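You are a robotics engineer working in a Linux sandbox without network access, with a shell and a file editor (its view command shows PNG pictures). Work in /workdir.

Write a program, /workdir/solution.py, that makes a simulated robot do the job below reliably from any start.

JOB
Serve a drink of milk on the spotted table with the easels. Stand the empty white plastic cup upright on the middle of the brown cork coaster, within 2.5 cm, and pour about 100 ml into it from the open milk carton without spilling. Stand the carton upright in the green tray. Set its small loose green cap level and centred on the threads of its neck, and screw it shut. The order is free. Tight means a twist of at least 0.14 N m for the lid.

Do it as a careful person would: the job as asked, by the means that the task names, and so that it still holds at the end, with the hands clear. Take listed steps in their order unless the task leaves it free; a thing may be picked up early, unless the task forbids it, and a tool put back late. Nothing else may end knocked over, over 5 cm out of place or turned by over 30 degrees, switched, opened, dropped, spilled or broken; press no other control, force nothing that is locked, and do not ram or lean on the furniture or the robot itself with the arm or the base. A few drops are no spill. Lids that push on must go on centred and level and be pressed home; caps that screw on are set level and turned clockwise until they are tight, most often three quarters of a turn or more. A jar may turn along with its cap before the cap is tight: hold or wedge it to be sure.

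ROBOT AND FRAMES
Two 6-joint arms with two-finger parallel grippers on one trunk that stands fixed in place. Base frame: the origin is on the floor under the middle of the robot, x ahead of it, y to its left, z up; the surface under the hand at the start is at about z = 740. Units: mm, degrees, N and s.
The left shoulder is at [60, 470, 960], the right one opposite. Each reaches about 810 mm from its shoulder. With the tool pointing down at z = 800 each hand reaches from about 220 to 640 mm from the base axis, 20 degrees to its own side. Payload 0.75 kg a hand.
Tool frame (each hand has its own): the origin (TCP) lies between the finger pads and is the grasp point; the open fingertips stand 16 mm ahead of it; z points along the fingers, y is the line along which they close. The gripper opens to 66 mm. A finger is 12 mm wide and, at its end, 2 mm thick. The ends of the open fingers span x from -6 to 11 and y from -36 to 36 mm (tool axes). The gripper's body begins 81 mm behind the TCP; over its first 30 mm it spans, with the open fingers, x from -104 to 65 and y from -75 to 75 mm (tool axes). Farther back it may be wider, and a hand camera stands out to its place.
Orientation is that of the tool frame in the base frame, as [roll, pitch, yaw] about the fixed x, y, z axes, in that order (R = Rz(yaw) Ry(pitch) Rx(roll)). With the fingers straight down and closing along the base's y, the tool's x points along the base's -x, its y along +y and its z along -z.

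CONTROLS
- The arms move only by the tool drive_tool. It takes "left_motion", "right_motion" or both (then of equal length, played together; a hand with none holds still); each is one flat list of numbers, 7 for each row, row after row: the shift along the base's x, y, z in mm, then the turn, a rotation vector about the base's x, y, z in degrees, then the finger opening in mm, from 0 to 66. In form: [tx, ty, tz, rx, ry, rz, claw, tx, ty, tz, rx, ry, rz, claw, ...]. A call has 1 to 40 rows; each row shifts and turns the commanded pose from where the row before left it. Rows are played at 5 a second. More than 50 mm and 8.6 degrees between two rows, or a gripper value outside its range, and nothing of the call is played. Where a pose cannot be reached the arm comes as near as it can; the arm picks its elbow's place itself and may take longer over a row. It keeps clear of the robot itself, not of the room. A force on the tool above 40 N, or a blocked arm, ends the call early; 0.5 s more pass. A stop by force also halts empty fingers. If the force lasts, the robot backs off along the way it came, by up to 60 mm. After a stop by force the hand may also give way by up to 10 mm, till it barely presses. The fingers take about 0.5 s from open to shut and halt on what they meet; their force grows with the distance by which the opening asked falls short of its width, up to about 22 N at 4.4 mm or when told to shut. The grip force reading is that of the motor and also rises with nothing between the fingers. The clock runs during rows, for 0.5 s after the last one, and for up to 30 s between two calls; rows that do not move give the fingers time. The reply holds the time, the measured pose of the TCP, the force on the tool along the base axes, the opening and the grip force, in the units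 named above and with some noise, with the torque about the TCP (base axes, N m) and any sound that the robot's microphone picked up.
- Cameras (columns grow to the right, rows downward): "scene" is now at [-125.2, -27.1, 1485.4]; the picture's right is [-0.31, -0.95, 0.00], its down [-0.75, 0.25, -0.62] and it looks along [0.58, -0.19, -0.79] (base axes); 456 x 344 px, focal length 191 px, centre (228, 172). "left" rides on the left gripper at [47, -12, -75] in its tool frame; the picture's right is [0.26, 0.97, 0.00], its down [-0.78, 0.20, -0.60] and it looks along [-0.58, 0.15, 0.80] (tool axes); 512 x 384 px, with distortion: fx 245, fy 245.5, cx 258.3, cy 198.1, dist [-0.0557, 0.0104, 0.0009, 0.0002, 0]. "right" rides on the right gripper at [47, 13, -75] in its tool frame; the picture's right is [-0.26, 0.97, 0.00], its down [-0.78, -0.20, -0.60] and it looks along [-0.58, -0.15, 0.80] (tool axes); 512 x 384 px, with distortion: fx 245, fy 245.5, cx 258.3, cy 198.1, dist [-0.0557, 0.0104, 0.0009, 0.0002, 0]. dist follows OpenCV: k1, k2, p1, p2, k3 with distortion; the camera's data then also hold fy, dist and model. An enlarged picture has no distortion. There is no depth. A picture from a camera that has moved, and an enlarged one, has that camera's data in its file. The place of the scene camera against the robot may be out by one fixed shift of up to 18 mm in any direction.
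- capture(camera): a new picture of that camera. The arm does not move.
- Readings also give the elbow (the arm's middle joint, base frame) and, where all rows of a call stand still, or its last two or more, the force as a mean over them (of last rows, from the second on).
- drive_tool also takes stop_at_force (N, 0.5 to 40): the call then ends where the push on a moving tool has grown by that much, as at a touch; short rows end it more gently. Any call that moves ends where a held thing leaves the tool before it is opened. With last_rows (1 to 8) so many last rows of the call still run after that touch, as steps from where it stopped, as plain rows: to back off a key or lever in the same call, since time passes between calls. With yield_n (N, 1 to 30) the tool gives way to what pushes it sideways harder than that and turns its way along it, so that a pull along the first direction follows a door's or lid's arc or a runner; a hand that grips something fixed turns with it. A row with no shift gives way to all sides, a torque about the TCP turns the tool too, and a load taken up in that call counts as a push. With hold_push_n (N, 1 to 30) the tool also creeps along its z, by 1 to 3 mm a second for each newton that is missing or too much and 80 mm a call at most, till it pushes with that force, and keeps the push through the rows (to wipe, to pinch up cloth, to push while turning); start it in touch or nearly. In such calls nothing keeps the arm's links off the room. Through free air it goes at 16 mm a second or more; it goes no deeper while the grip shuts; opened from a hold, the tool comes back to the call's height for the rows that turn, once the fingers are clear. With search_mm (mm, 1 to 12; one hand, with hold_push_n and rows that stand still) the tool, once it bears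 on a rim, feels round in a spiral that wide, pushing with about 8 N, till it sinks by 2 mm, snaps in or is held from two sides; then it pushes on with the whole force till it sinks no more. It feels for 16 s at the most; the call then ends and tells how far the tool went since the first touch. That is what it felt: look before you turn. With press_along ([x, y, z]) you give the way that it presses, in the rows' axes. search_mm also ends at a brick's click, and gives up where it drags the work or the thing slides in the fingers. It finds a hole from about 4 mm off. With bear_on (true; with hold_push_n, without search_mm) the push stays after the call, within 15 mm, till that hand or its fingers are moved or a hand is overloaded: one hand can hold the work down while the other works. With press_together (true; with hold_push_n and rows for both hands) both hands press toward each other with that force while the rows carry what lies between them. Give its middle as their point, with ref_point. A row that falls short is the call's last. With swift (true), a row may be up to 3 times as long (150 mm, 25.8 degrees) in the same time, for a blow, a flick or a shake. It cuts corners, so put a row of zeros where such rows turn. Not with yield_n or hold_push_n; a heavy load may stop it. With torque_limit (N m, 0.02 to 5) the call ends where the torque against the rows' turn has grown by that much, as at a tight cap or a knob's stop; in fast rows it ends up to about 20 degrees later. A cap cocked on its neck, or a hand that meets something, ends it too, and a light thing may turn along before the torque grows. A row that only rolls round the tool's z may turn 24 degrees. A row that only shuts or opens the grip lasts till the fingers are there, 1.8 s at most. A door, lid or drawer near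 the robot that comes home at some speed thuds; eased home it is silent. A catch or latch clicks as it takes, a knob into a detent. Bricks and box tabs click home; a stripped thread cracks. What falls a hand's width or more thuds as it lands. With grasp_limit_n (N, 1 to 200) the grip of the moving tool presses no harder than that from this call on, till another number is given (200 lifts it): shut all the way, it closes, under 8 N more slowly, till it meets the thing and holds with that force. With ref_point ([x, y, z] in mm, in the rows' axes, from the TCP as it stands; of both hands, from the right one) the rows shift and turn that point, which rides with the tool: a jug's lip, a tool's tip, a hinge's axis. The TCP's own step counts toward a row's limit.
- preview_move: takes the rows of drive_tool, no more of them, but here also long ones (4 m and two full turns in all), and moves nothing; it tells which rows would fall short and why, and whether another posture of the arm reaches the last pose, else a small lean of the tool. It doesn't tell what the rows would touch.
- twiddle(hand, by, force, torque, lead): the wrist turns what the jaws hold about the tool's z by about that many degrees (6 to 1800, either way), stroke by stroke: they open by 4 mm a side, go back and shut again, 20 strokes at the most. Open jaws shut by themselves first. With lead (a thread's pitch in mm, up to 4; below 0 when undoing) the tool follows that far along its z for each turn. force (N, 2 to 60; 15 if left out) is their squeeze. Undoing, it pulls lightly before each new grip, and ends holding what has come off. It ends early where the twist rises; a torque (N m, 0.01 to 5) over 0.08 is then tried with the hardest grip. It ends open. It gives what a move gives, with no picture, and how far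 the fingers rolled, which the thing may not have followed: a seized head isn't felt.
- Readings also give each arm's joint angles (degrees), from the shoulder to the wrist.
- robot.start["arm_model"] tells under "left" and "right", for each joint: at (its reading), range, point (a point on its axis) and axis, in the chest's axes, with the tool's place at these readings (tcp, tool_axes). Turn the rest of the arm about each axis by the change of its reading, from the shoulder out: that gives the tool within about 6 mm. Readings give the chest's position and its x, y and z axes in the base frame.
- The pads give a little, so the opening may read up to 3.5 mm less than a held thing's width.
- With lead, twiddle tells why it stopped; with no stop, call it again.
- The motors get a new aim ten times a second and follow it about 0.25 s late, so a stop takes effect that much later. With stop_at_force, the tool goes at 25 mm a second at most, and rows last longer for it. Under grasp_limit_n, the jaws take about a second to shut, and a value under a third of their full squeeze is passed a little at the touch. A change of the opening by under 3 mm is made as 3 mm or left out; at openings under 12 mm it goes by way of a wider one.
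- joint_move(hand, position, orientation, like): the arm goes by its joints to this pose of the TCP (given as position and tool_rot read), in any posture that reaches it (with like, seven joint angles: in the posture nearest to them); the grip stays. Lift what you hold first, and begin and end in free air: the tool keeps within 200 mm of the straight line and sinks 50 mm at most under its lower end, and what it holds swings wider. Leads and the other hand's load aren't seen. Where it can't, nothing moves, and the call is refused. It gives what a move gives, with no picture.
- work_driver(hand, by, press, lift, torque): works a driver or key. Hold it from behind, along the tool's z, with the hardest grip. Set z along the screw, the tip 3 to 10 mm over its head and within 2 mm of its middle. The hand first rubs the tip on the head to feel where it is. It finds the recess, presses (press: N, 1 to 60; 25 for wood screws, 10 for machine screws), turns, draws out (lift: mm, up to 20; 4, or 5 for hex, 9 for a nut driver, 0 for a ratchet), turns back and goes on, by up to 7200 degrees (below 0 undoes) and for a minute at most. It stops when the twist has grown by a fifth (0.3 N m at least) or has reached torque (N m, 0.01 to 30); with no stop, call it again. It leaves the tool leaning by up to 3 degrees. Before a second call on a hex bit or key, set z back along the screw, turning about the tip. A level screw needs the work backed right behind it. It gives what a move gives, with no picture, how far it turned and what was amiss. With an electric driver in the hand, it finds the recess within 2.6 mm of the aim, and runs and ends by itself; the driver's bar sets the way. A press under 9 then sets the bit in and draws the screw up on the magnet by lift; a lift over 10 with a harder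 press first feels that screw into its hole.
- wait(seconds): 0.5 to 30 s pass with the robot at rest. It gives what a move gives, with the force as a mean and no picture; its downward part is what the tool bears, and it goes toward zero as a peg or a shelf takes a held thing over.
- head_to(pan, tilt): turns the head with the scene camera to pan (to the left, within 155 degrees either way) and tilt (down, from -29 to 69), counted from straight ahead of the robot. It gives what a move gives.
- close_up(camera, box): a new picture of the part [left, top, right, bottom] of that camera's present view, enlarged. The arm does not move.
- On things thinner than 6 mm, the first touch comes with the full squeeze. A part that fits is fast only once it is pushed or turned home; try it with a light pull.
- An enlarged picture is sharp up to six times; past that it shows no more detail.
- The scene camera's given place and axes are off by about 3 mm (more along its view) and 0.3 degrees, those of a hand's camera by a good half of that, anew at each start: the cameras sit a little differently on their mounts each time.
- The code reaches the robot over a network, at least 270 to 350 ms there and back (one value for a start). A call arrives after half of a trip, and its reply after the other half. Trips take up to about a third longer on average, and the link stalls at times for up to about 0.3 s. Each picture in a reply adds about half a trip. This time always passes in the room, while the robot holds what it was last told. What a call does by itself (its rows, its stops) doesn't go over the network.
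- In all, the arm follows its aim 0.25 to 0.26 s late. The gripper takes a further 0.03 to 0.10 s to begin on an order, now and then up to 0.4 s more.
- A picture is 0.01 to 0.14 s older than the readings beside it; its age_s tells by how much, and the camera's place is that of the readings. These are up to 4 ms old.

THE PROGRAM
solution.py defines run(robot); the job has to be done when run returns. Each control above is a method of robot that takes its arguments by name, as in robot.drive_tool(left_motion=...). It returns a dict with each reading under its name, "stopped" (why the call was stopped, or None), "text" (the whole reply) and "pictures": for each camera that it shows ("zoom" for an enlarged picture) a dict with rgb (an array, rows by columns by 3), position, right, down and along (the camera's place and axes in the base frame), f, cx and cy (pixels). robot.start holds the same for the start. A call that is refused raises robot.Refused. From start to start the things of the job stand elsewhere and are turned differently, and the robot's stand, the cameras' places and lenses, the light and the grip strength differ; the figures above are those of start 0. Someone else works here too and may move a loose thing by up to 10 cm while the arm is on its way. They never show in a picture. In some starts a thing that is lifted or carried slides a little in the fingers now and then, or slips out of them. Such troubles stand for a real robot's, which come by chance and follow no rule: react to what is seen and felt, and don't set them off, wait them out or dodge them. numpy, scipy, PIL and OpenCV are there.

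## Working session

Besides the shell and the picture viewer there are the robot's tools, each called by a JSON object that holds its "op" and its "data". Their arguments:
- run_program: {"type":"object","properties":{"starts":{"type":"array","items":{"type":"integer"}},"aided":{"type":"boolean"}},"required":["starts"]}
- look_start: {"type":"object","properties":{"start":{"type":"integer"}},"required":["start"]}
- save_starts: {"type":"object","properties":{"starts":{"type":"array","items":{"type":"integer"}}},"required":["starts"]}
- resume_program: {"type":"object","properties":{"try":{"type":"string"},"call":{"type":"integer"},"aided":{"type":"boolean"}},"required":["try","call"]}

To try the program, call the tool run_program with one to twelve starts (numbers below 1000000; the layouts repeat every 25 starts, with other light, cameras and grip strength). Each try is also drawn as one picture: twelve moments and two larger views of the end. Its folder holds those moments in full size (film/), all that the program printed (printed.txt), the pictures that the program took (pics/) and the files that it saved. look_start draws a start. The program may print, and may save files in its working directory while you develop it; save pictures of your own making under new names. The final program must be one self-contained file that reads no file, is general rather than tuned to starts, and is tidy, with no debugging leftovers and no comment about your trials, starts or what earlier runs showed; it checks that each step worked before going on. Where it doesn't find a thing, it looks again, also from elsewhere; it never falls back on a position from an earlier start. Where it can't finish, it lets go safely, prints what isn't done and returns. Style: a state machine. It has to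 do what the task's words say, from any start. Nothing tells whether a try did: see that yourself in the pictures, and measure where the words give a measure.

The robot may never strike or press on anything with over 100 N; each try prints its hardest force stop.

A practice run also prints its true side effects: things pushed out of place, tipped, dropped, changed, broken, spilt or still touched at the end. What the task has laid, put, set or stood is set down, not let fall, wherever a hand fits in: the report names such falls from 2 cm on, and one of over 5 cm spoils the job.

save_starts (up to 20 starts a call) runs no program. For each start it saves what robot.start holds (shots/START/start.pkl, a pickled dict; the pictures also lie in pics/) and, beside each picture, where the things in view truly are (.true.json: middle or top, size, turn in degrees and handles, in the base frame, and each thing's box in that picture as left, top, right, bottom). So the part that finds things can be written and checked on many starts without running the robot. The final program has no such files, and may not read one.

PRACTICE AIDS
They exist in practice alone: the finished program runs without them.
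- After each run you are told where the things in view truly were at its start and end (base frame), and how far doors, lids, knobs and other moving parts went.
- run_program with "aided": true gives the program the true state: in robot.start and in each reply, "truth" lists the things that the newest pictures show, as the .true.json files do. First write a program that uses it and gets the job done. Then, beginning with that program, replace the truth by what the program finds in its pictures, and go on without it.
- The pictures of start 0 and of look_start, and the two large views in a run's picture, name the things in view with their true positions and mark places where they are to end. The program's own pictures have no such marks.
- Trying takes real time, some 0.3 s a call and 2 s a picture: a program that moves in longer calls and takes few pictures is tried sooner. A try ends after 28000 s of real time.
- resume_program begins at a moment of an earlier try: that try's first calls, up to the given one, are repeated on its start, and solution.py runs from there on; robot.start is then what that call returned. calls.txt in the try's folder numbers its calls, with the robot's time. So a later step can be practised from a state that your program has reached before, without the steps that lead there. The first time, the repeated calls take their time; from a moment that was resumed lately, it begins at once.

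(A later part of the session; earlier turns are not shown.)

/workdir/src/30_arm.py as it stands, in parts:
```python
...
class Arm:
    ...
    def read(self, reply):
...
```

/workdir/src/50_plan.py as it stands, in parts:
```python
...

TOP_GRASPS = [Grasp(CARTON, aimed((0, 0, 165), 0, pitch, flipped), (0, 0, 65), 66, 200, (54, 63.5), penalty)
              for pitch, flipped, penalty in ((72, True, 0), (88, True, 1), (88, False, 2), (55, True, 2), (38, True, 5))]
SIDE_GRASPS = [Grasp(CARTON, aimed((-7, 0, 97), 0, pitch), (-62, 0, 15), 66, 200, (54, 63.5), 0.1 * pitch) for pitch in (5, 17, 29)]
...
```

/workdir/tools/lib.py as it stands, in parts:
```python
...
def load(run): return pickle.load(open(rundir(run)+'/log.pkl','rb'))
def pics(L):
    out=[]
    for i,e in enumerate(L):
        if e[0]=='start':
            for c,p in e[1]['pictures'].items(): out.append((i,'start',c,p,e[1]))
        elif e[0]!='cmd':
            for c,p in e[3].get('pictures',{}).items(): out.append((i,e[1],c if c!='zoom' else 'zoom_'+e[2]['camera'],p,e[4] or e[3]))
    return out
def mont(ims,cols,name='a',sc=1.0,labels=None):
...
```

```bash
cd /workdir; cat exp/x.py exp/e6.py exp/e7.py exp/e8.py exp/e9.py exp/e10.py exp/e11.py; cat tools/lib.py tools/truth.py tools/r.sh tools/t3.py tools/lay.py
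```

```text
NAMES=dict(carton='long life milk carton',cup='plastic cup',coaster='cork coaster back',tray='finished work tray',cap='lid')
class X:
    def __init__(s,robot):
        s.r=robot; s.L,s.R=Arm(robot,'left'),Arm(robot,'right'); s.cloth=Cloth(); s.at={}
        s.cloth.locate([View(robot.start['pictures']['scene'])],1.0,14)
        for a in (s.L,s.R): print('first',a.sight(robot.start['pictures'][a.side],s.cloth),a.error)
        for a,p in ((s.L,(230,400,1080)),(s.R,(250,-560,1080))): a.jump(a.chain.solve(aimed(p,0,90),a.q))
        robot.head_to(pan=0,tilt=50); s.scene=View(robot.capture(camera='scene')['pictures']['scene'])
        robot.tag='survey'; tiles=[s.zoom((430,y,740),250) for y in (260,-260)]
        pose,_=s.cloth.locate(tiles,1.,17); s.scene=s.scene.placed(pose); robot.log.append(('cmd','scene',None,(pose.p,pose.R)))
        tiles=[t.placed(pose) for t in tiles]; hiders=[]
        for k in (CARTON,CUP,TRAY,COASTER,CAP):
            o=k.search(tiles,hiders); s.at[k.name]=o[0]; s.refit(k,hiders)
            if k is CARTON: hiders=[k.corners(o[0],1)]
        s.room=Room(s.R.error[6:]*[1,1,0])
        for k in (CARTON,TRAY): s.room.put(k,s.at[k.name])
        for i,e in enumerate(find_easels(tiles,hiders)): s.room.put_easel(i,*e)
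    def zoom(s,p,r): return View(s.r.close_up(camera='scene',box=s.scene.box(np.array(p,float),r))['pictures']['zoom']).placed(s.scene.pose)
    def refit(s,k,hiders=(),**kw):
        s.r.tag=k.name; p,sh=k.fit(s.at[k.name],[s.zoom(s.at[k.name].apply([0,0,k.level]),length(k.half[:2]))],hiders=hiders,**kw); s.at[k.name]=p
        t=s.r.truth.get(NAMES[k.name]); print('see',k.name,p.p,round(p.yaw,1),round(p.tilt,1),round(sh,2),'true',t and (t['centre'],t['yaw'],t['tilt']))
        return p
    def go(s,a,*poses,within=1.0,speed=1,**o):
        path=a.line(a.q,*poses)
        if path is None: print('NO PATH'); raise SystemExit
        st=a.follow(path,speed,**o); g0=a.pose.gap(poses[-1]); n=s.r.n
        if not st: a.settle(poses[-1],within)
        print(s.r.n,'go',g0[:3],s.r.n-n,a.pose.gap(poses[-1]),'F',a.force,'open',a.opening,'slack',a.slack)
    def sight(s,a):
        s.r.tag='cal'; p=a.pose; pic=s.r.capture(camera=a.side)['pictures'][a.side]; ok=a.sight(pic,s.cloth); print('   sight',ok,p.gap(a.pose)); v=a.view(pic)
        s.r.log.append(('cmd','sight',a.side,(a.pose.p,a.pose.R,v.pose.p,v.pose.R))); return v
    def shot(s,p,r=150,tag='shot'):
        s.r.tag=tag; v=s.zoom(p,r); t=s.r.truth[NAMES['carton']]; print('   carton',{k:v for k,v in t.items() if k not in('name','size')}); return v
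    def hop(s,a,pose):
        qs=a.postures(pose); a.jump(min(qs,key=lambda q:np.abs(q-a.q).sum()))
    def travel(s,a,goal):
        stops=s.room.route(a,goal,s.L if a is s.R else s.R); print('route',len(stops))
        for q in stops:
            if q[4]*a.q[4]<0 or min(abs(q[4]),abs(a.q[4]))<15: a.jump(q)
            else: a.follow(np.linspace(a.q,q,20),1.3)
def stage(x,yawt=75,off=(0,15)):
    R=x.R; c=x.at['carton']; yaw=wrap(c.yaw-60,180)+60
    g=aimed(c.apply([0,0,165])-15*about_z(yaw)[:,0],yaw,70,True); up=g.shifted([0,0,75])
    x.hop(R,up); x.go(R,up); x.sight(R); x.go(R,up,within=1); x.go(R,g,speed=.4,within=1.5)
    R.grip(0); x.go(R,g.shifted([0,0,40]),speed=.4,within=3); held=g.inverse()@c
    t=x.at['tray']; dest=standing(t.p[0]+off[0],t.p[1]+off[1],744,c.yaw+(yawt-yaw))
    x.go(R,dest.shifted([0,0,40])@held.inverse(),speed=.6,within=5)
    x.shot(dest.apply([0,0,150])); x.sight(R); print('lowered',R.lower(40),R.force)
    R.grip(66); x.go(R,R.pose.shifted([0,0,70]),speed=.5,within=9); x.go(R,R.pose.shifted([-60,-330,30]),within=20)
    x.at['carton']=dest; x.room.put(CARTON,x.refit(CARTON))
def cupmove(x):
    R=x.R; robot=x.r
    robot.tag='survey'; v=x.zoom((480,-180,780),180); x.at['cup']=CUP.search([v])[0]; c=x.refit(CUP)
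    b=standing(*c.p,0); g=b@Pose((0,33.2,71),turn([-8.4,0,0])@aimed((0,0,0),0,80,True).R)
    x.hop(R,g.shifted([0,0,170])); R.grip(32); x.go(R,g.ahead(-60),within=3); x.sight(R); x.go(R,g.ahead(-60),g,speed=.4)
    print('grip',R.grip(0,grasp_limit_n=8),robot.last['right_grip_force']); x.sight(R); held=R.pose.inverse()@b
    x.go(R,g.shifted([0,0,25]),speed=.4,within=3); x.sight(R); print(robot.truth['plastic cup'])
    dest=standing(*x.at['coaster'].p[:2],744,0)
    x.go(R,dest.shifted([0,0,20])@held.inverse(),speed=.7,within=2); x.sight(R); print(robot.truth['plastic cup'])
    print('lowered',R.lower(20,6),R.force); R.grip(28,grasp_limit_n=200); x.go(R,R.pose.ahead(-70),speed=.5,within=9); R.grip(66)
    x.go(R,R.pose.shifted([30,-100,100]),within=20); x.at['cup']=dest; x.room.put(CUP,dest)

def spout(cup,h,tilt,sign,back=8,margin=9):
    t=np.radians(max(tilt,1)); back=back+max(0,60-tilt)*1.15
    drop=max(12*np.cos(t)+21*np.sin(t)+max(0,35-back+21*np.cos(t)-12*np.sin(t))/np.tan(t)+margin,203*np.cos(t)+21*np.sin(t)+np.interp(tilt,[40,75],[48,15])-87)
    Rz=about_z(h); R=Rz@turn([-sign*tilt,0,0]); lip=cup.p+[0,0,83+drop]-sign*back*Rz[:,1]
    return Pose(lip-R@[0,sign*9.25,NECK_TOP],R)
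def planside(x,show=6):
    R=x.R; room=x.room; c0=x.at['carton']; cup=x.at['cup']; out=[]; t0=_time.time()
    for yaw in (c0.yaw,c0.yaw+180):
      c=standing(*c0.p,yaw)
      for pitch,flip in ((5,False),(15,False),(17,True)):
        held=aimed((-7,0,97),0,pitch,flip); g=c@held; pre=g.shifted(c.R@[-62,0,15])
        for q in R.postures(pre):
            room.put(CARTON,c); p=R.line(q,g); cl=room.clearance(R,p,near=('carton',))
            if cl<5: continue
            room.take(CARTON); load=held.local(surface(CARTON)); p=R.line(p[-1],g.shifted([0,0,48]))
            if p is None: continue
            for h in range(-60,150,15):
              for sign in (1,-1):
                p1=R.line(p[-1],spout(cup,h,0,sign)@held,step=24)
                c1=room.clearance(R,p1,61,load)
                if c1<8: continue
                p2=R.line(p1[-1],*[spout(cup,h,t,sign)@held for t in (20,40,60,70,80,90,103)],step=24); c2=room.clearance(R,p2,61,load)
                if c2>4: out.append((round(min(abs(np.array(p1+p2)[:,4]))),round(cl),round(c1),round(c2),round(wrap(yaw)),pitch,flip,h,sign,q))
    room.put(CARTON,c0); print('planned',len(out),_time.time()-t0)
    return out
def main(robot):
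    x=X(robot); L,R=x.L,x.R
    stage(x,90,(-20,10)); cupmove(x); x.room.put(CUP,x.refit(CUP)); cup=x.at['cup']
    opts=planside(x)
    for o in opts: print(o)
    o=max(opts,key=lambda o:o[0]+100*(not o[6])+50*(o[8]>0)-abs(o[7]-60)*.5); print('chosen',o); yaw,pitch,flip,h,sign,q=o[4:]
    c=standing(*x.at['carton'].p,yaw); held=aimed((-7,0,97),0,pitch,flip); g=c@held; pre=g.shifted(c.R@[-62,0,15])
    x.travel(R,q); x.go(R,pre); v=x.sight(R)
    BOX=Shape((np.r_[rectangle(44.7,29.5,5),rectangle(44.7,29.5,CARTON_TOP)],None))
    p,sh=BOX.fit(c,[v],(4,4,2,0,0,1)); print('box',c.inverse().R@c.gap(p)[:3],c.gap(p)[5],sh); c=p
    g=c@held; pre=g.shifted(c.R@[-62,0,15]); x.go(R,pre,within=.8); x.go(R,g.shifted(c.R@[-40,0,8]),speed=.3,within=.8); x.sight(R); x.go(R,g,speed=.3,within=9); x.shot(c.apply([0,0,120]))
    print('grip',R.grip(0),robot.last['right_grip_force']); x.shot(c.apply([0,0,120])); inv=c.inverse()@R.pose; held=inv.inverse()
    x.go(R,R.pose.shifted([0,0,48]),speed=.4,within=3); x.shot(c.apply([0,0,160])); x.sight(R)
    s=lambda t:spout(cup,h,t,sign)
    x.go(R,s(0)@inv,speed=.6,within=5); x.shot(s(0).apply([0,0,100]))
    checkpoint(robot,'upright',(x,cup,h,sign,inv))
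    x.go(R,*[s(t)@inv for t in (20,40,60,70,80,88)],speed=.4,within=2); checkpoint(robot,'tilted',(x,cup,h,sign,inv))
    pour(robot,x,cup,h,sign,inv)
def pour(robot,x,cup,h,sign,inv):
    R=x.R; s=lambda t:spout(cup,h,t,sign); held=inv.inverse()
    def snap():
        robot.tag='pour'; x.zoom(cup.apply([0,0,70]),60); c=R.pose@held; robot.log.append(('cmd','pour',robot.last['t'],(c.p,c.R,cup.p)))
    snap()
    for t in (91,92,93,94,95,96,97,98,100,102):
        R.drive([R.chain.solve((s(t)@inv).shifted(-R.error[6:]),R.q)],rest=1); snap(); print(robot.n,robot.last['t'],t,round((R.pose@held).tilt,1),robot.truth[NAMES['carton']]['tilt'])
        if t>93:
            for w in (1.5,3): robot.wait(seconds=w); snap()
    x.go(R,*[s(t)@inv for t in (90,80)],speed=.5,within=9); snap()
    x.go(R,*[s(t)@inv for t in (70,60,40,20,0)],speed=.5,within=9); snap()
    checkpoint(robot,'poured',(x,cup,h,sign,inv))
def tr(x,n):
    t=x.r.truth[NAMES[n]]; return {k:v for k,v in t.items() if k not in('name','size')}
def main(robot):
    x,cup,h,sign,inv=restore(robot); L,R=x.L,x.R; held=inv.inverse(); x.room.take(CARTON)
    cap=x.refit(CAP)
    g=aimed(cap.p+[0,0,18],0,90); 
    x.travel(L,min(L.postures(g.shifted([0,0,110])),key=lambda q:np.abs(q-L.q).sum())); x.go(L,g.shifted([0,0,110])); v=x.sight(L); x.go(L,g.shifted([0,0,50])); v=x.sight(L)
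    p,sh=CAP.fit(cap,[v],(4,4,0,0,0,0)); print('cap by hand',cap.gap(p),sh); cap=p
    g=aimed(cap.p+[0,0,18],0,90); L.grip(44); x.go(L,g.shifted([0,0,16]),speed=.4,within=.7); v=x.sight(L)
    p,sh=CAP.fit(cap,[v],(4,4,0,0,0,0)); print('cap by hand',cap.gap(p),sh); cap=p
    g=aimed(cap.p+[0,0,18.5],0,90); x.go(L,g,speed=.3,within=.7); x.sight(L)
    print('grip',L.grip(0,grasp_limit_n=12),robot.last['left_grip_force']); v=x.sight(L); p,sh=CAP.fit(cap,[v],(4,4,1,0,0,0)); hc=L.pose.inverse()@p; print('held',hc.p,sh)
    x.go(L,g.shifted([0,0,60]),speed=.5,within=9); v=x.sight(L); p,sh=CAP.fit(L.pose@hc,[v],(2,2,1,3,3,0)); print('held',L.pose.local(p.p),p.tilt,sh,tr(x,'cap'))
    x.go(L,g.shifted([0,0,270]),within=9)
    t=x.at['tray']; c=R.pose@held; dest=standing(t.p[0]-10,t.p[1]+15,744,90)
    x.go(R,dest.shifted([0,0,45])@inv,speed=.6,within=3); x.go(R,dest.shifted([0,0,15])@inv,speed=.4,within=1.5)
    print('lowered',R.lower(15),R.force); x.at['carton']=R.pose@held; c=x.refit(CARTON,doubt=(4,4,2,1,1,3)); x.room.put(CARTON,c)
    neck=c@Pose((0,0,NECK_TOP)); over=lambda d:aimed(neck.p+[0,0,d],0,90).shifted(-aimed((0,0,0),0,90).R@hc.p)
    x.go(L,over(60),within=1.5); v=x.sight(L); x.shot(neck.p,60)
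    p,sh=CARTON.fit(c,[v],(4,4,1,1,1,2)); print('carton by hand',c.gap(p),sh)
    x.go(L,over(30),within=1); v=x.sight(L); x.shot(neck.p,60)
    checkpoint(robot,'over',(x,c,hc,inv))
def tr(x,n):
    t=x.r.truth[NAMES[n]]; return {k:v for k,v in t.items() if k not in('name','size')}
def main(robot):
    x,c,hc,inv=restore(robot); L,R=x.L,x.R
    def both():
        h=L.view(robot.capture(camera='left')['pictures']['left']); s=x.zoom(c.apply([0,0,NECK_TOP+10]),60); return [h,s]
    robot.tag='shot'; vs=both(); p,sh=CAP.fit(standing(*L.pose.apply([0,0,20]),0),vs,(4,4,4,.5,.5,0)); q,sh2=CARTON.fit(c,vs,(4,4,4,1,1,2),hiders=[p.apply(CAP.parts[0][0])])
    neck=q.apply([0,0,NECK_TOP]); off=L.pose.p-p.p; print(p.p-neck)
    g=lambda d:aimed(neck+off+[0,0,d],0,90)
    x.go(L,g(4),speed=.3,within=.7); both(); print(tr(x,'cap'),tr(x,'carton'))
    for d in (-1,-4,-7,-10):
        L.follow(L.line(L.q,g(d)),.25,free=False,rest=3); both(); print(d,L.pose.p-off-neck,L.force,tr(x,'cap'))
    checkpoint(robot,'on',(x,c,hc,inv))
    r=robot.twiddle(hand='left',by=720,force=15,torque=.2,lead=3); L.read(r); print(r['text'][:900]); both(); print(L.pose.p-off-neck,tr(x,'cap'),tr(x,'carton'))
def mk(unlead,gain,rest):
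    def drive(self, joints, claws=None, rest=rest, sharp=6.0, free=True, **options):
        rows, last, lead, command = [], self.q, self.lead, self.command; q0=self.q
        for q in joints:
            lead = np.clip(lead + sharp * (q - last), -self.play, self.play)
            pose = self.chain.tool(q - self.error[:6] + self.sag(q) + lead)
            rows.append([*command.gap(pose), self.claw]); last, command = q, pose
        rows += [[0.0] * 6 + [self.claw]] * rest; moved=np.abs(lead)>.9*self.play
        if unlead:
            lead=0*lead; pose=self.chain.tool(q - self.error[:6] + self.sag(q)); rows.append([*command.gap(pose), self.claw]); command=pose
        reply = self.robot.drive_tool(**{self.side + "_motion": [float(x) for row in rows for x in row]}, **options); self.read(reply)
        self.command, self.lead = command, lead
        self.slack = np.clip(self.slack + gain*moved*(last - self.q), -1.5, 1.5)
    return drive
def main(robot):
    L,R=Arm(robot,'left'),Arm(robot,'right'); rng=np.random.default_rng(1)
    R.jump(R.chain.solve(aimed((250,-500,1080),0,90),R.q))
    c=np.array([330,60,930.]); L.jump(L.chain.solve(aimed(c,0,90),L.q)); L.play=np.array([.2,1.05,.5,.2,.25,.2])
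    res={}
    for i in range(48):
        v=[(0,.5,1),(1,.5,2),(1,.5,1)][i//4%3]; Arm.drive=mk(*v)
        goal=aimed(c+rng.uniform(-1,1,3)*[15,15,5]+[0,0,20*(-1)**i],0,90); L.follow(L.line(L.q,goal),.3); e=[length(L.pose.p-goal.p)]
        for k in range(3):
            q=L.chain.solve(goal,L.q); want=np.where(np.abs(q-L.q)>[.06,.06,.08,.15,.15,.4],q-L.q,0); L.drive([L.q+want],sharp=1e3); e.append(length(L.pose.p-goal.p))
        p=L.pose.p; L.read(robot.wait(seconds=3)); e.append(length(L.pose.p-p)); res.setdefault(v,[]).append(e)
    for v,e in res.items(): e=np.array(e); print(v,'mean',e.mean(0),'max',e.max(0),'best-of',np.minimum.accumulate(e[:,:4],1).max(0),np.minimum.accumulate(e[:,:4],1).mean(0))
def main(robot):
    x,cup,h,sign,inv=restore(robot); R=x.R
    cup=cup.shifted([0,90,0]); x.go(R,spout(cup,h,88,sign)@inv,speed=.3,within=2)
    pour2(robot,x,cup,h,sign,inv)
def pour2(robot,x,cup,h,sign,inv):
    R=x.R; s=lambda t:spout(cup,h,t,sign); held=inv.inverse()
    def snap():
        robot.tag='pour'; x.zoom(cup.apply([0,0,70]),60); c=R.pose@held; robot.log.append(('cmd','pour',robot.last['t'],(c.p,c.R,cup.p)))
    snap()
    for t in (91,92,93,94,95,96,97,98,100,102):
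        R.drive([R.chain.solve((s(t)@inv).shifted(-R.error[6:]),R.q)],rest=1); snap(); print(robot.n,robot.last['t'],t,round((R.pose@held).tilt,1),robot.truth[NAMES['carton']]['tilt'])
        if t>93:
            for w in (1.5,3): robot.wait(seconds=w); snap()
    x.go(R,*[s(t)@inv for t in (90,80)],speed=.5,within=9); snap()
    x.go(R,*[s(t)@inv for t in (70,60,40,20,0)],speed=.5,within=9); snap()
    checkpoint(robot,'poured',(x,cup,h,sign,inv))
def tr(x,n):
    t=x.r.truth[NAMES[n]]; return t['centre'],t['yaw'],t['tilt']
def main(robot):
    x,c,hc,inv=restore(robot); L,R=x.L,x.R; robot.tag='shot'
    def roll(by,step,claw,**o):
        z=L.command.R[:,2]; n=int(abs(by)/step+.5); rows=[0,0,0,*(z*np.sign(by)*step),claw]*n+[0,0,0,0,0,0,claw]*2
        r=robot.drive_tool(left_motion=[float(v) for v in rows],**o); L.read(r)
        L.command=L.read_pose if r['stopped'] else L.command.turned(z*np.sign(by)*step*n)
        x.zoom(c.apply([0,0,NECK_TOP+10]),60)
        print(by,'q5',round(L.read_q[5],1),'Tz',r['left_ft_torque'][2],'F',L.force,'open',L.opening,r['left_grip_force'],L.pose.p,tr(x,'cap'),tr(x,'carton')[1])
    roll(96,8,0,grasp_limit_n=15); roll(120,8,0,torque_limit=.2)
    L.grip(36); roll(-240,20,36); L.grip(0); 
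    for i in range(5): roll(16,8,0,torque_limit=.2)
    roll(160,8,0,torque_limit=.2)
    checkpoint(robot,'tight',(x,c,hc,inv))
    L.grip(0,grasp_limit_n=200)
    for i in range(4): roll(8,4,0)
import glob,pickle,sys,time,json
for _f in sorted(glob.glob('/workdir/src/[0-8]*.py')): exec(compile(open(_f).read(),_f,'exec'))
np.set_printoptions(precision=2,suppress=True,linewidth=200)
def rundir(run): return sorted(glob.glob(f'/workdir/runs/{run}*'))[0]
def load(run): return pickle.load(open(rundir(run)+'/log.pkl','rb'))
def pics(L):
    out=[]
    for i,e in enumerate(L):
        if e[0]=='start':
            for c,p in e[1]['pictures'].items(): out.append((i,'start',c,p,e[1]))
        elif e[0]!='cmd':
            for c,p in e[3].get('pictures',{}).items(): out.append((i,e[1],c if c!='zoom' else 'zoom_'+e[2]['camera'],p,e[4] or e[3]))
    return out
def mont(ims,cols,name='a',sc=1.0,labels=None):
    ims=[cv2.resize(np.clip(i,0,255).astype('u1')[...,::-1] if i.ndim==3 else cv2.cvtColor(np.clip(i,0,255).astype('u1'),cv2.COLOR_GRAY2BGR),None,fx=sc,fy=sc,interpolation=cv2.INTER_AREA if sc<1 else cv2.INTER_CUBIC) for i in ims]
    h=max(i.shape[0] for i in ims);w=max(i.shape[1] for i in ims); rows=(len(ims)+cols-1)//cols
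    M=np.zeros((rows*h,cols*w,3),np.uint8)
    for k,i in enumerate(ims):
        i=i.copy()
        if labels: cv2.putText(i,str(labels[k]),(3,14),0,0.5,(0,0,255),1)
        M[k//cols*h:k//cols*h+i.shape[0],k%cols*w:k%cols*w+i.shape[1]]=i
    cv2.imwrite(f'/workdir/view/{name}.png',M)
import json,pickle,sys
def truth(s):
    T={}
    for c in ['scene','left','right']:
        for t in json.load(open(f'/workdir/shots/{s}/pics/000_{c}.true.json'))['things']:
            T.setdefault(t['name'],t)
    return T
def start(s): return pickle.load(open(f'/workdir/shots/{s}/start.pkl','rb'))
if __name__=='__main__':
  for s in range(25):
    T=truth(s); d=start(s)
    print('--',s,'L',d['left_position'],'R',d['right_position'],'head',d['head pan, tilt'],'chest',d['chest position'])
    for n,t in T.items():
        if n in('finished tray',): continue
        print('   ',n,t.get('centre'),t.get('size'),t.get('yaw'),t.get('foot_top_z'))
#!/bin/bash
# r.sh checkpoint.pkl files... : build with embedded checkpoint
cp=$1; shift; /workdir/tools/b.sh "$@"
python -c "
import zlib,base64; print('RESUME=',base64.b64encode(zlib.compress(open('$cp','rb').read())))" >> /workdir/solution.py
exec(open('/workdir/tools/lib.py').read())
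L=load(sys.argv[1])
P=pics(L)
sel=[p for p in P if p[1] in sys.argv[4:]]
mont([p[3]['rgb'] for p in sel],int(sys.argv[2]),'a',float(sys.argv[3]),[f'{p[0]} {p[1]} {p[2]}' for p in sel])
import sys; sys.path.insert(0,'/workdir/tools')
from truth import *
import numpy as np, cv2
NAMES=dict(carton='long life milk carton',cup='plastic cup',coaster='cork coaster back',tray='finished work tray',cap='lid',pencil='coloured pencil')
M=np.full((5*250,5*340,3),255,np.uint8)
for s in range(25):
    T=truth(s); ox,oy=s%5*340+170,s//5*250+290
    f=lambda x,y:(int(ox-y*.33),int(oy-x*.4*.825-40))
    cv2.rectangle(M,f(175,500),f(60,-500),(90,90,90),-1); cv2.putText(M,str(s),(ox-165,oy-270),0,.6,(0,0,0),2)
    for k,col in dict(tray=(0,200,0),coaster=(0,90,160),carton=(200,0,0),cup=(150,150,150),cap=(0,120,0),pencil=(255,0,255)).items():
        t=T.get(NAMES[k])
        if not t: print(s,'no',k); continue
        c=np.array(t['centre'][:2]); a=np.radians(t['yaw']+(90 if k=='tray' else 0)); R=np.array([[np.cos(a),-np.sin(a)],[np.sin(a),np.cos(a)]]); h=np.array(t['size'][:2])/2
        P=[(np.cos(u),np.sin(u)) for u in np.arange(12)*.5236] if k in('cup','cap') else [(1,1),(-1,1),(-1,-1),(1,-1)]
        cv2.polylines(M,[np.array([f(*(c+R@(h*p))) for p in P])],True,col,2)
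    d=np.array(T['lid']['centre'][:2])-[300,170]
    cv2.line(M,f(*(d+[455,-60])),f(*(d+[455,420])),(0,150,255),2); cv2.line(M,f(*(d+[425,-330])),f(*(d+[425,-600])),(0,150,255),2)
    for y in (470,-470): cv2.circle(M,f(60,y),5,(0,0,255),-1)
cv2.imwrite('/workdir/view/a.png',M)
```

View /workdir/start0/pics/000_scene.png

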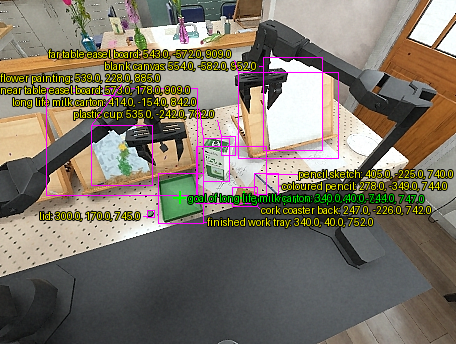

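```bash
cd /workdir; ls runs runs/015_start0 | head -60; cat tools/pl2.py
```

```text
runs:
003_start0
004_start12
005_start0
005_start16
005_start9
006_start9
007_start9
008_start9
010_start100
011_start0
012_start0
013_start0
014_start0
015_start0
016_start0
017_start0
018_start0
019_start0
020_start0
021_start0

runs/015_start0:
calls.txt
cp_140_poured.pkl
cp_83_upright.pkl
cp_87_tilted.pkl
film
film.png
log.pkl
pics
printed.txt
solution.py
__name__='x'; exec(open('/workdir/tools/pl.py').read())
def spout2(cup,phi,psi,tilt):
    # pours towards heading phi; psi: the carton's own direction that goes down
    R=about_z(phi)@about_y(tilt)@about_z(-psi); d=about_z(psi)[:,0]
    pose=Pose(cup.p+CUP_HEIGHT*UP-8*about_z(phi)[:,0]-R@(LIP_RADIUS*d+NECK_TOP*UP),R)
    pts=pose.apply(DENSE)-cup.p; near=length(pts[:,:2])<CUP_RADIUS+10
    return pose.shifted(UP*max(CUP_HEIGHT+11-pts[near,2].min(),25-pts[:,2].min()))
ring=np.concatenate([np.linspace(a,b,10) for a,b in zip(rectangle(45,30.5),np.roll(rectangle(45,30.5),1,0))])
DENSE=np.concatenate([ring+z*UP for z in np.r_[0,np.linspace(120,192,10)]])
for s in map(int,sys.argv[1:]):
    L,R,room,at=setup(s); cup=at[COASTER].at_height(744); room=room.changed(CUP,cup).changed(CARTON); wall=far_wall(cup,SC.pose.p,np.array([35.,52])).reshape(-1,3)
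    for arm in (R,L):
      out=[]
      for psi in (-90,-60,-30,0,30,60,90):
        row=[]
        for phi in range(0,360,20):
            best=-99; poses=[spout2(cup,phi,psi,t) for t in (60,75,92,110)]
            for g in SIDE_GRASPS[:2]:
                hold=g.tool; load=hold.local(surface(CARTON))
                for q in arm.postures(poses[0]@hold):
                    path=arm.line(q,*[p@hold for p in poses[1:]],step=24); m=room.merit(arm,path,60,load,near=('cup',))
                    if m>0:
                        blocked=np.any([hidden(SC,wall,[CARTON.corners(p,4)]) for p in poses[1:]],0)
                        for balls in (arm.balls(q,60) for q in (path[-1],path[-5])):
                            blocked|=np.any(length(np.cross(balls[:,None,:3]-SC.pose.p,unit(wall-SC.pose.p)))<balls[:,3:]+3,0)
                        m=min(m,25-45*blocked.mean())
                    best=max(best,m)
            if best>=14: row.append(f'{phi}')
        out.append(f'{psi}:'+','.join(row))
      print(s,arm.side[0],' '.join(out),flush=True)
```

```bash
cd /workdir; cp -r src /tmp/src_bak_1000; python tools/lay.py; time python tools/pl.py 8; python tools/truth.py | grep -A14 -- "-- 8 "
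```

```text
8 no pencil
12 no pencil
15 no pencil
8  cup (25, 'r g0 y85 m25') 4 0
-- 8 L [278.2, 81.7, 1085.0] R [292.4, -752.0, 1079.5] head [-2.3, 45.7] chest [0.2, -0.1, 959.8]
    plastic cup [598.0, -187.0, 782.0] [71.0, 68.0, 83.0] 105.0 [740.0, 824.0]
    cork coaster back [377.0, -200.0, 742.0] [90.0, 90.0, 4.0] -166.0 [740.0, 744.0]
    long life milk carton [431.0, -77.0, 842.0] [90.0, 61.0, 203.0] -134.0 [740.0, 943.0]
    finished work tray [440.0, 90.0, 752.0] [160.0, 200.0, 25.0] -90.0 [740.0, 765.0]
    lid [400.0, 220.0, 745.0] [27.0, 27.0, 11.0] 180.0 [740.0, 751.0]
    paint palette [450.0, -900.0, 745.0] [170.0, 170.0, 11.0] -168.0 [740.0, 751.0]
    pencil sketch [465.0, -635.0, 740.0] None None None
    blank canvas [653.0, -532.0, 952.0] [300.0, 400.0, 17.0] -90.0 [781.0, 1123.0]
-- 9 L [278.5, 81.6, 1085.4] R [316.5, -158.9, 1048.9] head [5.8, 47.5] chest [-0.2, 0.2, 960.2]
    plastic cup [598.0, -145.0, 782.0] [71.0, 68.0, 83.0] -171.0 [740.0, 824.0]
    cork coaster back [446.0, -158.0, 742.0] [90.0, 90.0, 4.0] 1.0 [740.0, 744.0]
    long life milk carton [355.0, -45.0, 842.0] [90.0, 61.0, 203.0] -123.0 [740.0, 943.0]
    coloured pencil [378.0, -249.0, 744.0] [172.0, 7.0, 8.0] -160.0 [738.0, 749.0]
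    pencil sketch [505.0, -125.0, 740.0] None None None
real	0m5.219s
user	0m5.230s
sys	0m0.092s
```

View /workdir/view/a.png

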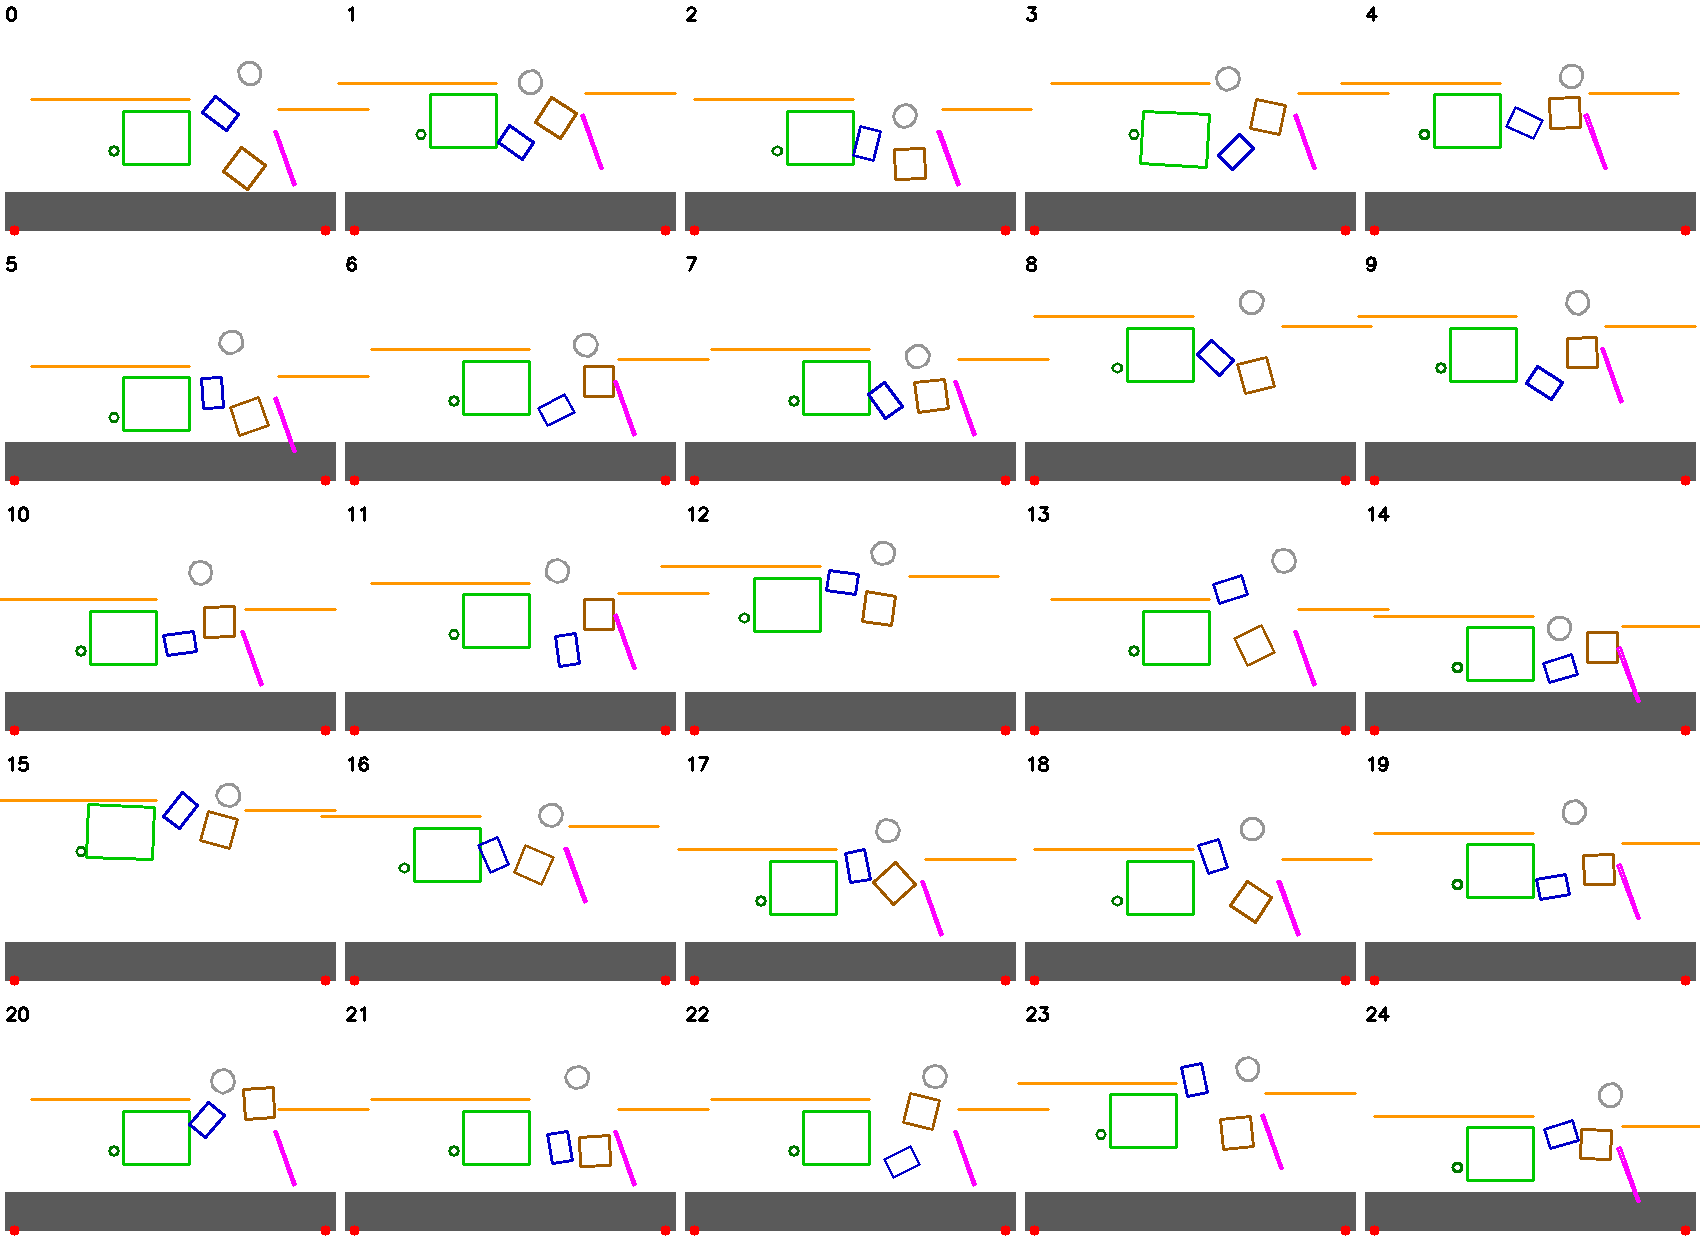

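```bash
cd /workdir; python - <<'E'
p='src/50_plan.py'; s=open(p).read()
s=s.replace("""              for pitch, flipped, penalty in ((72, True, 0), (88, True, 1), (88, False, 2), (55, True, 2), (38, True, 5))]""",
"""              for pitch, flipped in product((72, 88, 55, 38), (True, False))]""")
s=s.replace("66, 200, (54, 63.5), penalty)\n","66, 200, (54, 63.5), 0.12 * abs(pitch - 75) + 1.5 * (not flipped))\n")
open(p,'w').write(s)
E
(python tools/pl.py 8 0 1 2 3 4 5 6 7 9 10 11 12 > /tmp/a.txt &  python tools/pl.py 13 14 15 16 17 18 19 20 21 22 23 24 > /tmp/b.txt; wait); cat /tmp/a.txt /tmp/b.txt
```

```text
8  stage 20 r g5 y46 m20 -> [-25. -25.] serve (17, 'r g1 y75 m21') cup (22, 'r g0 y85 m25') 4 4
0  stage 20 r g0 y-128 m25 -> [  0. -25.] serve (17, 'r g0 y90 m22') cup (22, 'r g4 y-123 m25') 5 5
1  stage 20 l g0 y-125 m25 -> [  0. -25.] serve (20, 'r g1 y75 m21') cup (22, 'r g0 y106 m25') 4 3
2  stage 20 l g1 y-14 m23 -> [ 25. -25.] serve (17, 'r g0 y90 m22') cup (22, 'r g0 y170 m25') 5 6
3  stage 20 r g1 y135 m25 -> [-25. -25.] serve (18, 'r g1 y75 m21') cup (22, 'r g4 y-25 m25') 5 4
4  stage 20 l g0 y-115 m25 -> [-25. -25.] serve (14, 'r g1 y75 m21') cup (21, 'r g0 y77 m25') 3 3
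5  stage 20 r g0 y-176 m25 -> [-25.  25.] serve (18, 'r g0 y105 m22') cup (22, 'r g4 y-51 m25') 6 5
6  stage 20 r g1 y117 m25 -> [ 0. 25.] serve (18, 'r g0 y75 m22') cup (22, 'r g4 y-69 m25') 5 4
7  stage 20 r g0 y-144 m25 -> [-25.  25.] serve (22, 'r g0 y105 m22') cup (22, 'r g4 y-79 m25') 5 4
9  stage 20 l g4 y-123 m20 -> [-25. -25.] serve (20, 'r g1 y75 m21') cup (22, 'r g0 y89 m25') 2 2
10  stage 20 l g0 y-81 m25 -> [-25. -25.] serve (17, 'r g1 y90 m21') cup (22, 'r g4 y-38 m25') 3 3
11  stage 20 r g5 y8 m20 -> [ 0. 25.] serve (17, 'r g0 y60 m22') cup (22, 'r g4 y-28 m25') 5 4
12  stage 14 l g6 y-98 m14 -> [-25. -25.] serve (13, 'r g1 y75 m13') cup (22, 'r g3 y51 m25') 31 8
13  stage 20 r g4 y107 m20 -> [ 0. 25.] serve (21, 'r g0 y105 m21') cup (15, 'r g2 y-28 m25') 5 5
14  stage 20 r g1 y107 m25 -> [ 25. -25.] serve (15, 'r g1 y75 m21') cup (22, 'r g4 y-44 m25') 5 4
15  stage 14 l g7 y-38 m14 -> [-25. -25.] serve (11, 'r g2 y75 m11') cup (22, 'r g0 y88 m25') 9 4
16  stage 19 l g0 y23 m19 -> [-25. -25.] serve (13, 'r g1 y75 m13') cup (22, 'r g0 y96 m25') 23 5
17  stage 20 r g5 y11 m20 -> [-25. -25.] serve (21, 'r g1 y90 m21') cup (22, 'r g4 y-31 m25') 7 2
18  stage 17 r g1 y18 m25 -> [-25. -25.] serve (17, 'r g1 y75 m21') cup (18, 'r g0 y85 m25') 3 3
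19  stage 20 r g4 y100 m20 -> [-25. -25.] serve (19, 'r g1 y75 m21') cup (22, 'r g4 y-21 m25') 4 3
20  stage 20 r g0 y140 m25 -> [ 25. -25.] serve (16, 'r g1 y90 m21') cup (22, 'r g0 y95 m25') 3 3
21  stage 20 r g0 y-171 m25 -> [-25.  25.] serve (22, 'r g0 y105 m22') cup (22, 'r g4 y-28 m25') 4 4
22  stage 16 r g0 y117 m25 -> [ 0. 25.] serve (19, 'r g0 y90 m20') cup (22, 'r g4 y-86 m25') 3 3
23  stage 14 r g7 y12 m14 -> [-25. -25.] serve (17, 'r g1 y75 m21') cup (20, 'r g4 y-81 m25') 3 3
24  stage 20 r g1 y107 m25 -> [ 25. -25.] serve (21, 'r g1 y75 m21') cup (15, 'r g2 y-14 m25') 5 5
```

```bash
cd /workdir; python - <<'E'
exec(open('/workdir/tools/lib.py').read())
L=load('015'); P=pics(L)
sel=[p for p in P if p[1] in('shot','cal')][-10:]+[p for p in P if p[1]=='pour'][::4]
mont([p[3]['rgb'] for p in sel],4,'a',.8,[f'{p[0]} {p[1]} {p[2]}' for p in sel])
e=[e for e in L if e[0]=='close_up'][0]; print(e[3].keys(), e[3]['text'][:400], {k:v for k,v in e[3]['pictures']['zoom'].items() if k!='rgb'})
E
cat runs/021*/printed.txt | head -40
```

```text
dict_keys(['stopped', 'text', '3.34 times; it has an f, cx and cy of its own', 'truth', 'pictures']) 3.34 times; it has an f, cx and cy of its own {'position': array([-118.4,    0.2, 1488.4]), 'right': array([ 0., -1.,  0.]), 'down': array([-0.77, -0.  , -0.64]), 'along': array([ 0.64,  0.  , -0.77]), 'f': 637.5, 'cx': 408.3, 'cy': 130.3, 'age_s': 0.042}
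96 q5 -35.6 Tz 0.02 F [ 3.8 -9.5 12.5] open 26.2 13.0 [338.4  56.3 964.6] ([333.0, 57.0, 947.0], 84.0, 0) 90.0
120 q5 -155.8 Tz 0.06 F [-5.   4.1  4.3] open 26.2 13.3 [338.4  57.9 963.2] ([334.0, 57.0, 946.0], -36.0, 0) 90.0
-240 q5 83.6 Tz -0.02 F [-1.7  1.5  1.3] open 36.3 0.0 [340.3  60.2 957.4] ([333.0, 57.0, 946.0], -36.0, 0) 90.0
16 q5 68.2 Tz 0.03 F [-3.   3.2  1.1] open 26.5 14.6 [340.1  59.2 957. ] ([332.0, 59.0, 946.0], -52.0, 1) 90.0
16 q5 52.7 Tz 0.12 F [-1.7  1.9  1.4] open 26.5 14.4 [339.9  59.  956.9] ([331.0, 59.0, 946.0], -67.0, 1) 90.0
16 q5 36.8 Tz 0.2 F [-5.3  6.3  0.1] open 26.5 14.5 [339.8  58.8 956.8] ([332.0, 60.0, 946.0], -83.0, 1) 90.0
16 q5 21.1 Tz 0.28 F [-1.3  0.   2.1] open 26.2 11.7 [339.2  58.2 956.7] ([331.0, 60.0, 946.0], -90.0, 1) 90.0
16 q5 5.2 Tz 0.3 F [-2.1  0.6  2.1] open 26.7 12.4 [338.8  58.7 956.8] ([333.0, 60.0, 946.0], -90.0, 1) 90.0
160 q5 -155.0 Tz 0.19 F [ 0.4 -1.5  1.8] open 25.0 11.2 [340.4  57.9 956.7] ([329.0, 62.0, 946.0], -90.0, 2) 90.0
checkpoint 232 tight
8 q5 -162.6 Tz 0.35 F [ 0.1 -2.8  2.3] open 23.7 19.8 [339.7  57.5 956.9] ([328.0, 63.0, 946.0], -90.0, 2) 90.0
8 q5 -170.6 Tz 0.32 F [-4.1  3.9 -0. ] open 22.3 21.6 [339.4  57.  957.4] ([327.0, 65.0, 946.0], -90.0, 3) 90.0
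8 q5 -173.9 Tz 0.28 F [-4.5  5.4 -0.4] open 21.6 19.9 [338.9  56.6 957.3] ([327.0, 65.0, 947.0], -90.0, 3) 90.0
8 q5 -173.9 Tz 0.27 F [-4.4  5.8 -0.2] open 21.6 19.9 [338.9  56.6 957.3] ([327.0, 65.0, 947.0], -90.0, 3) 90.0
```

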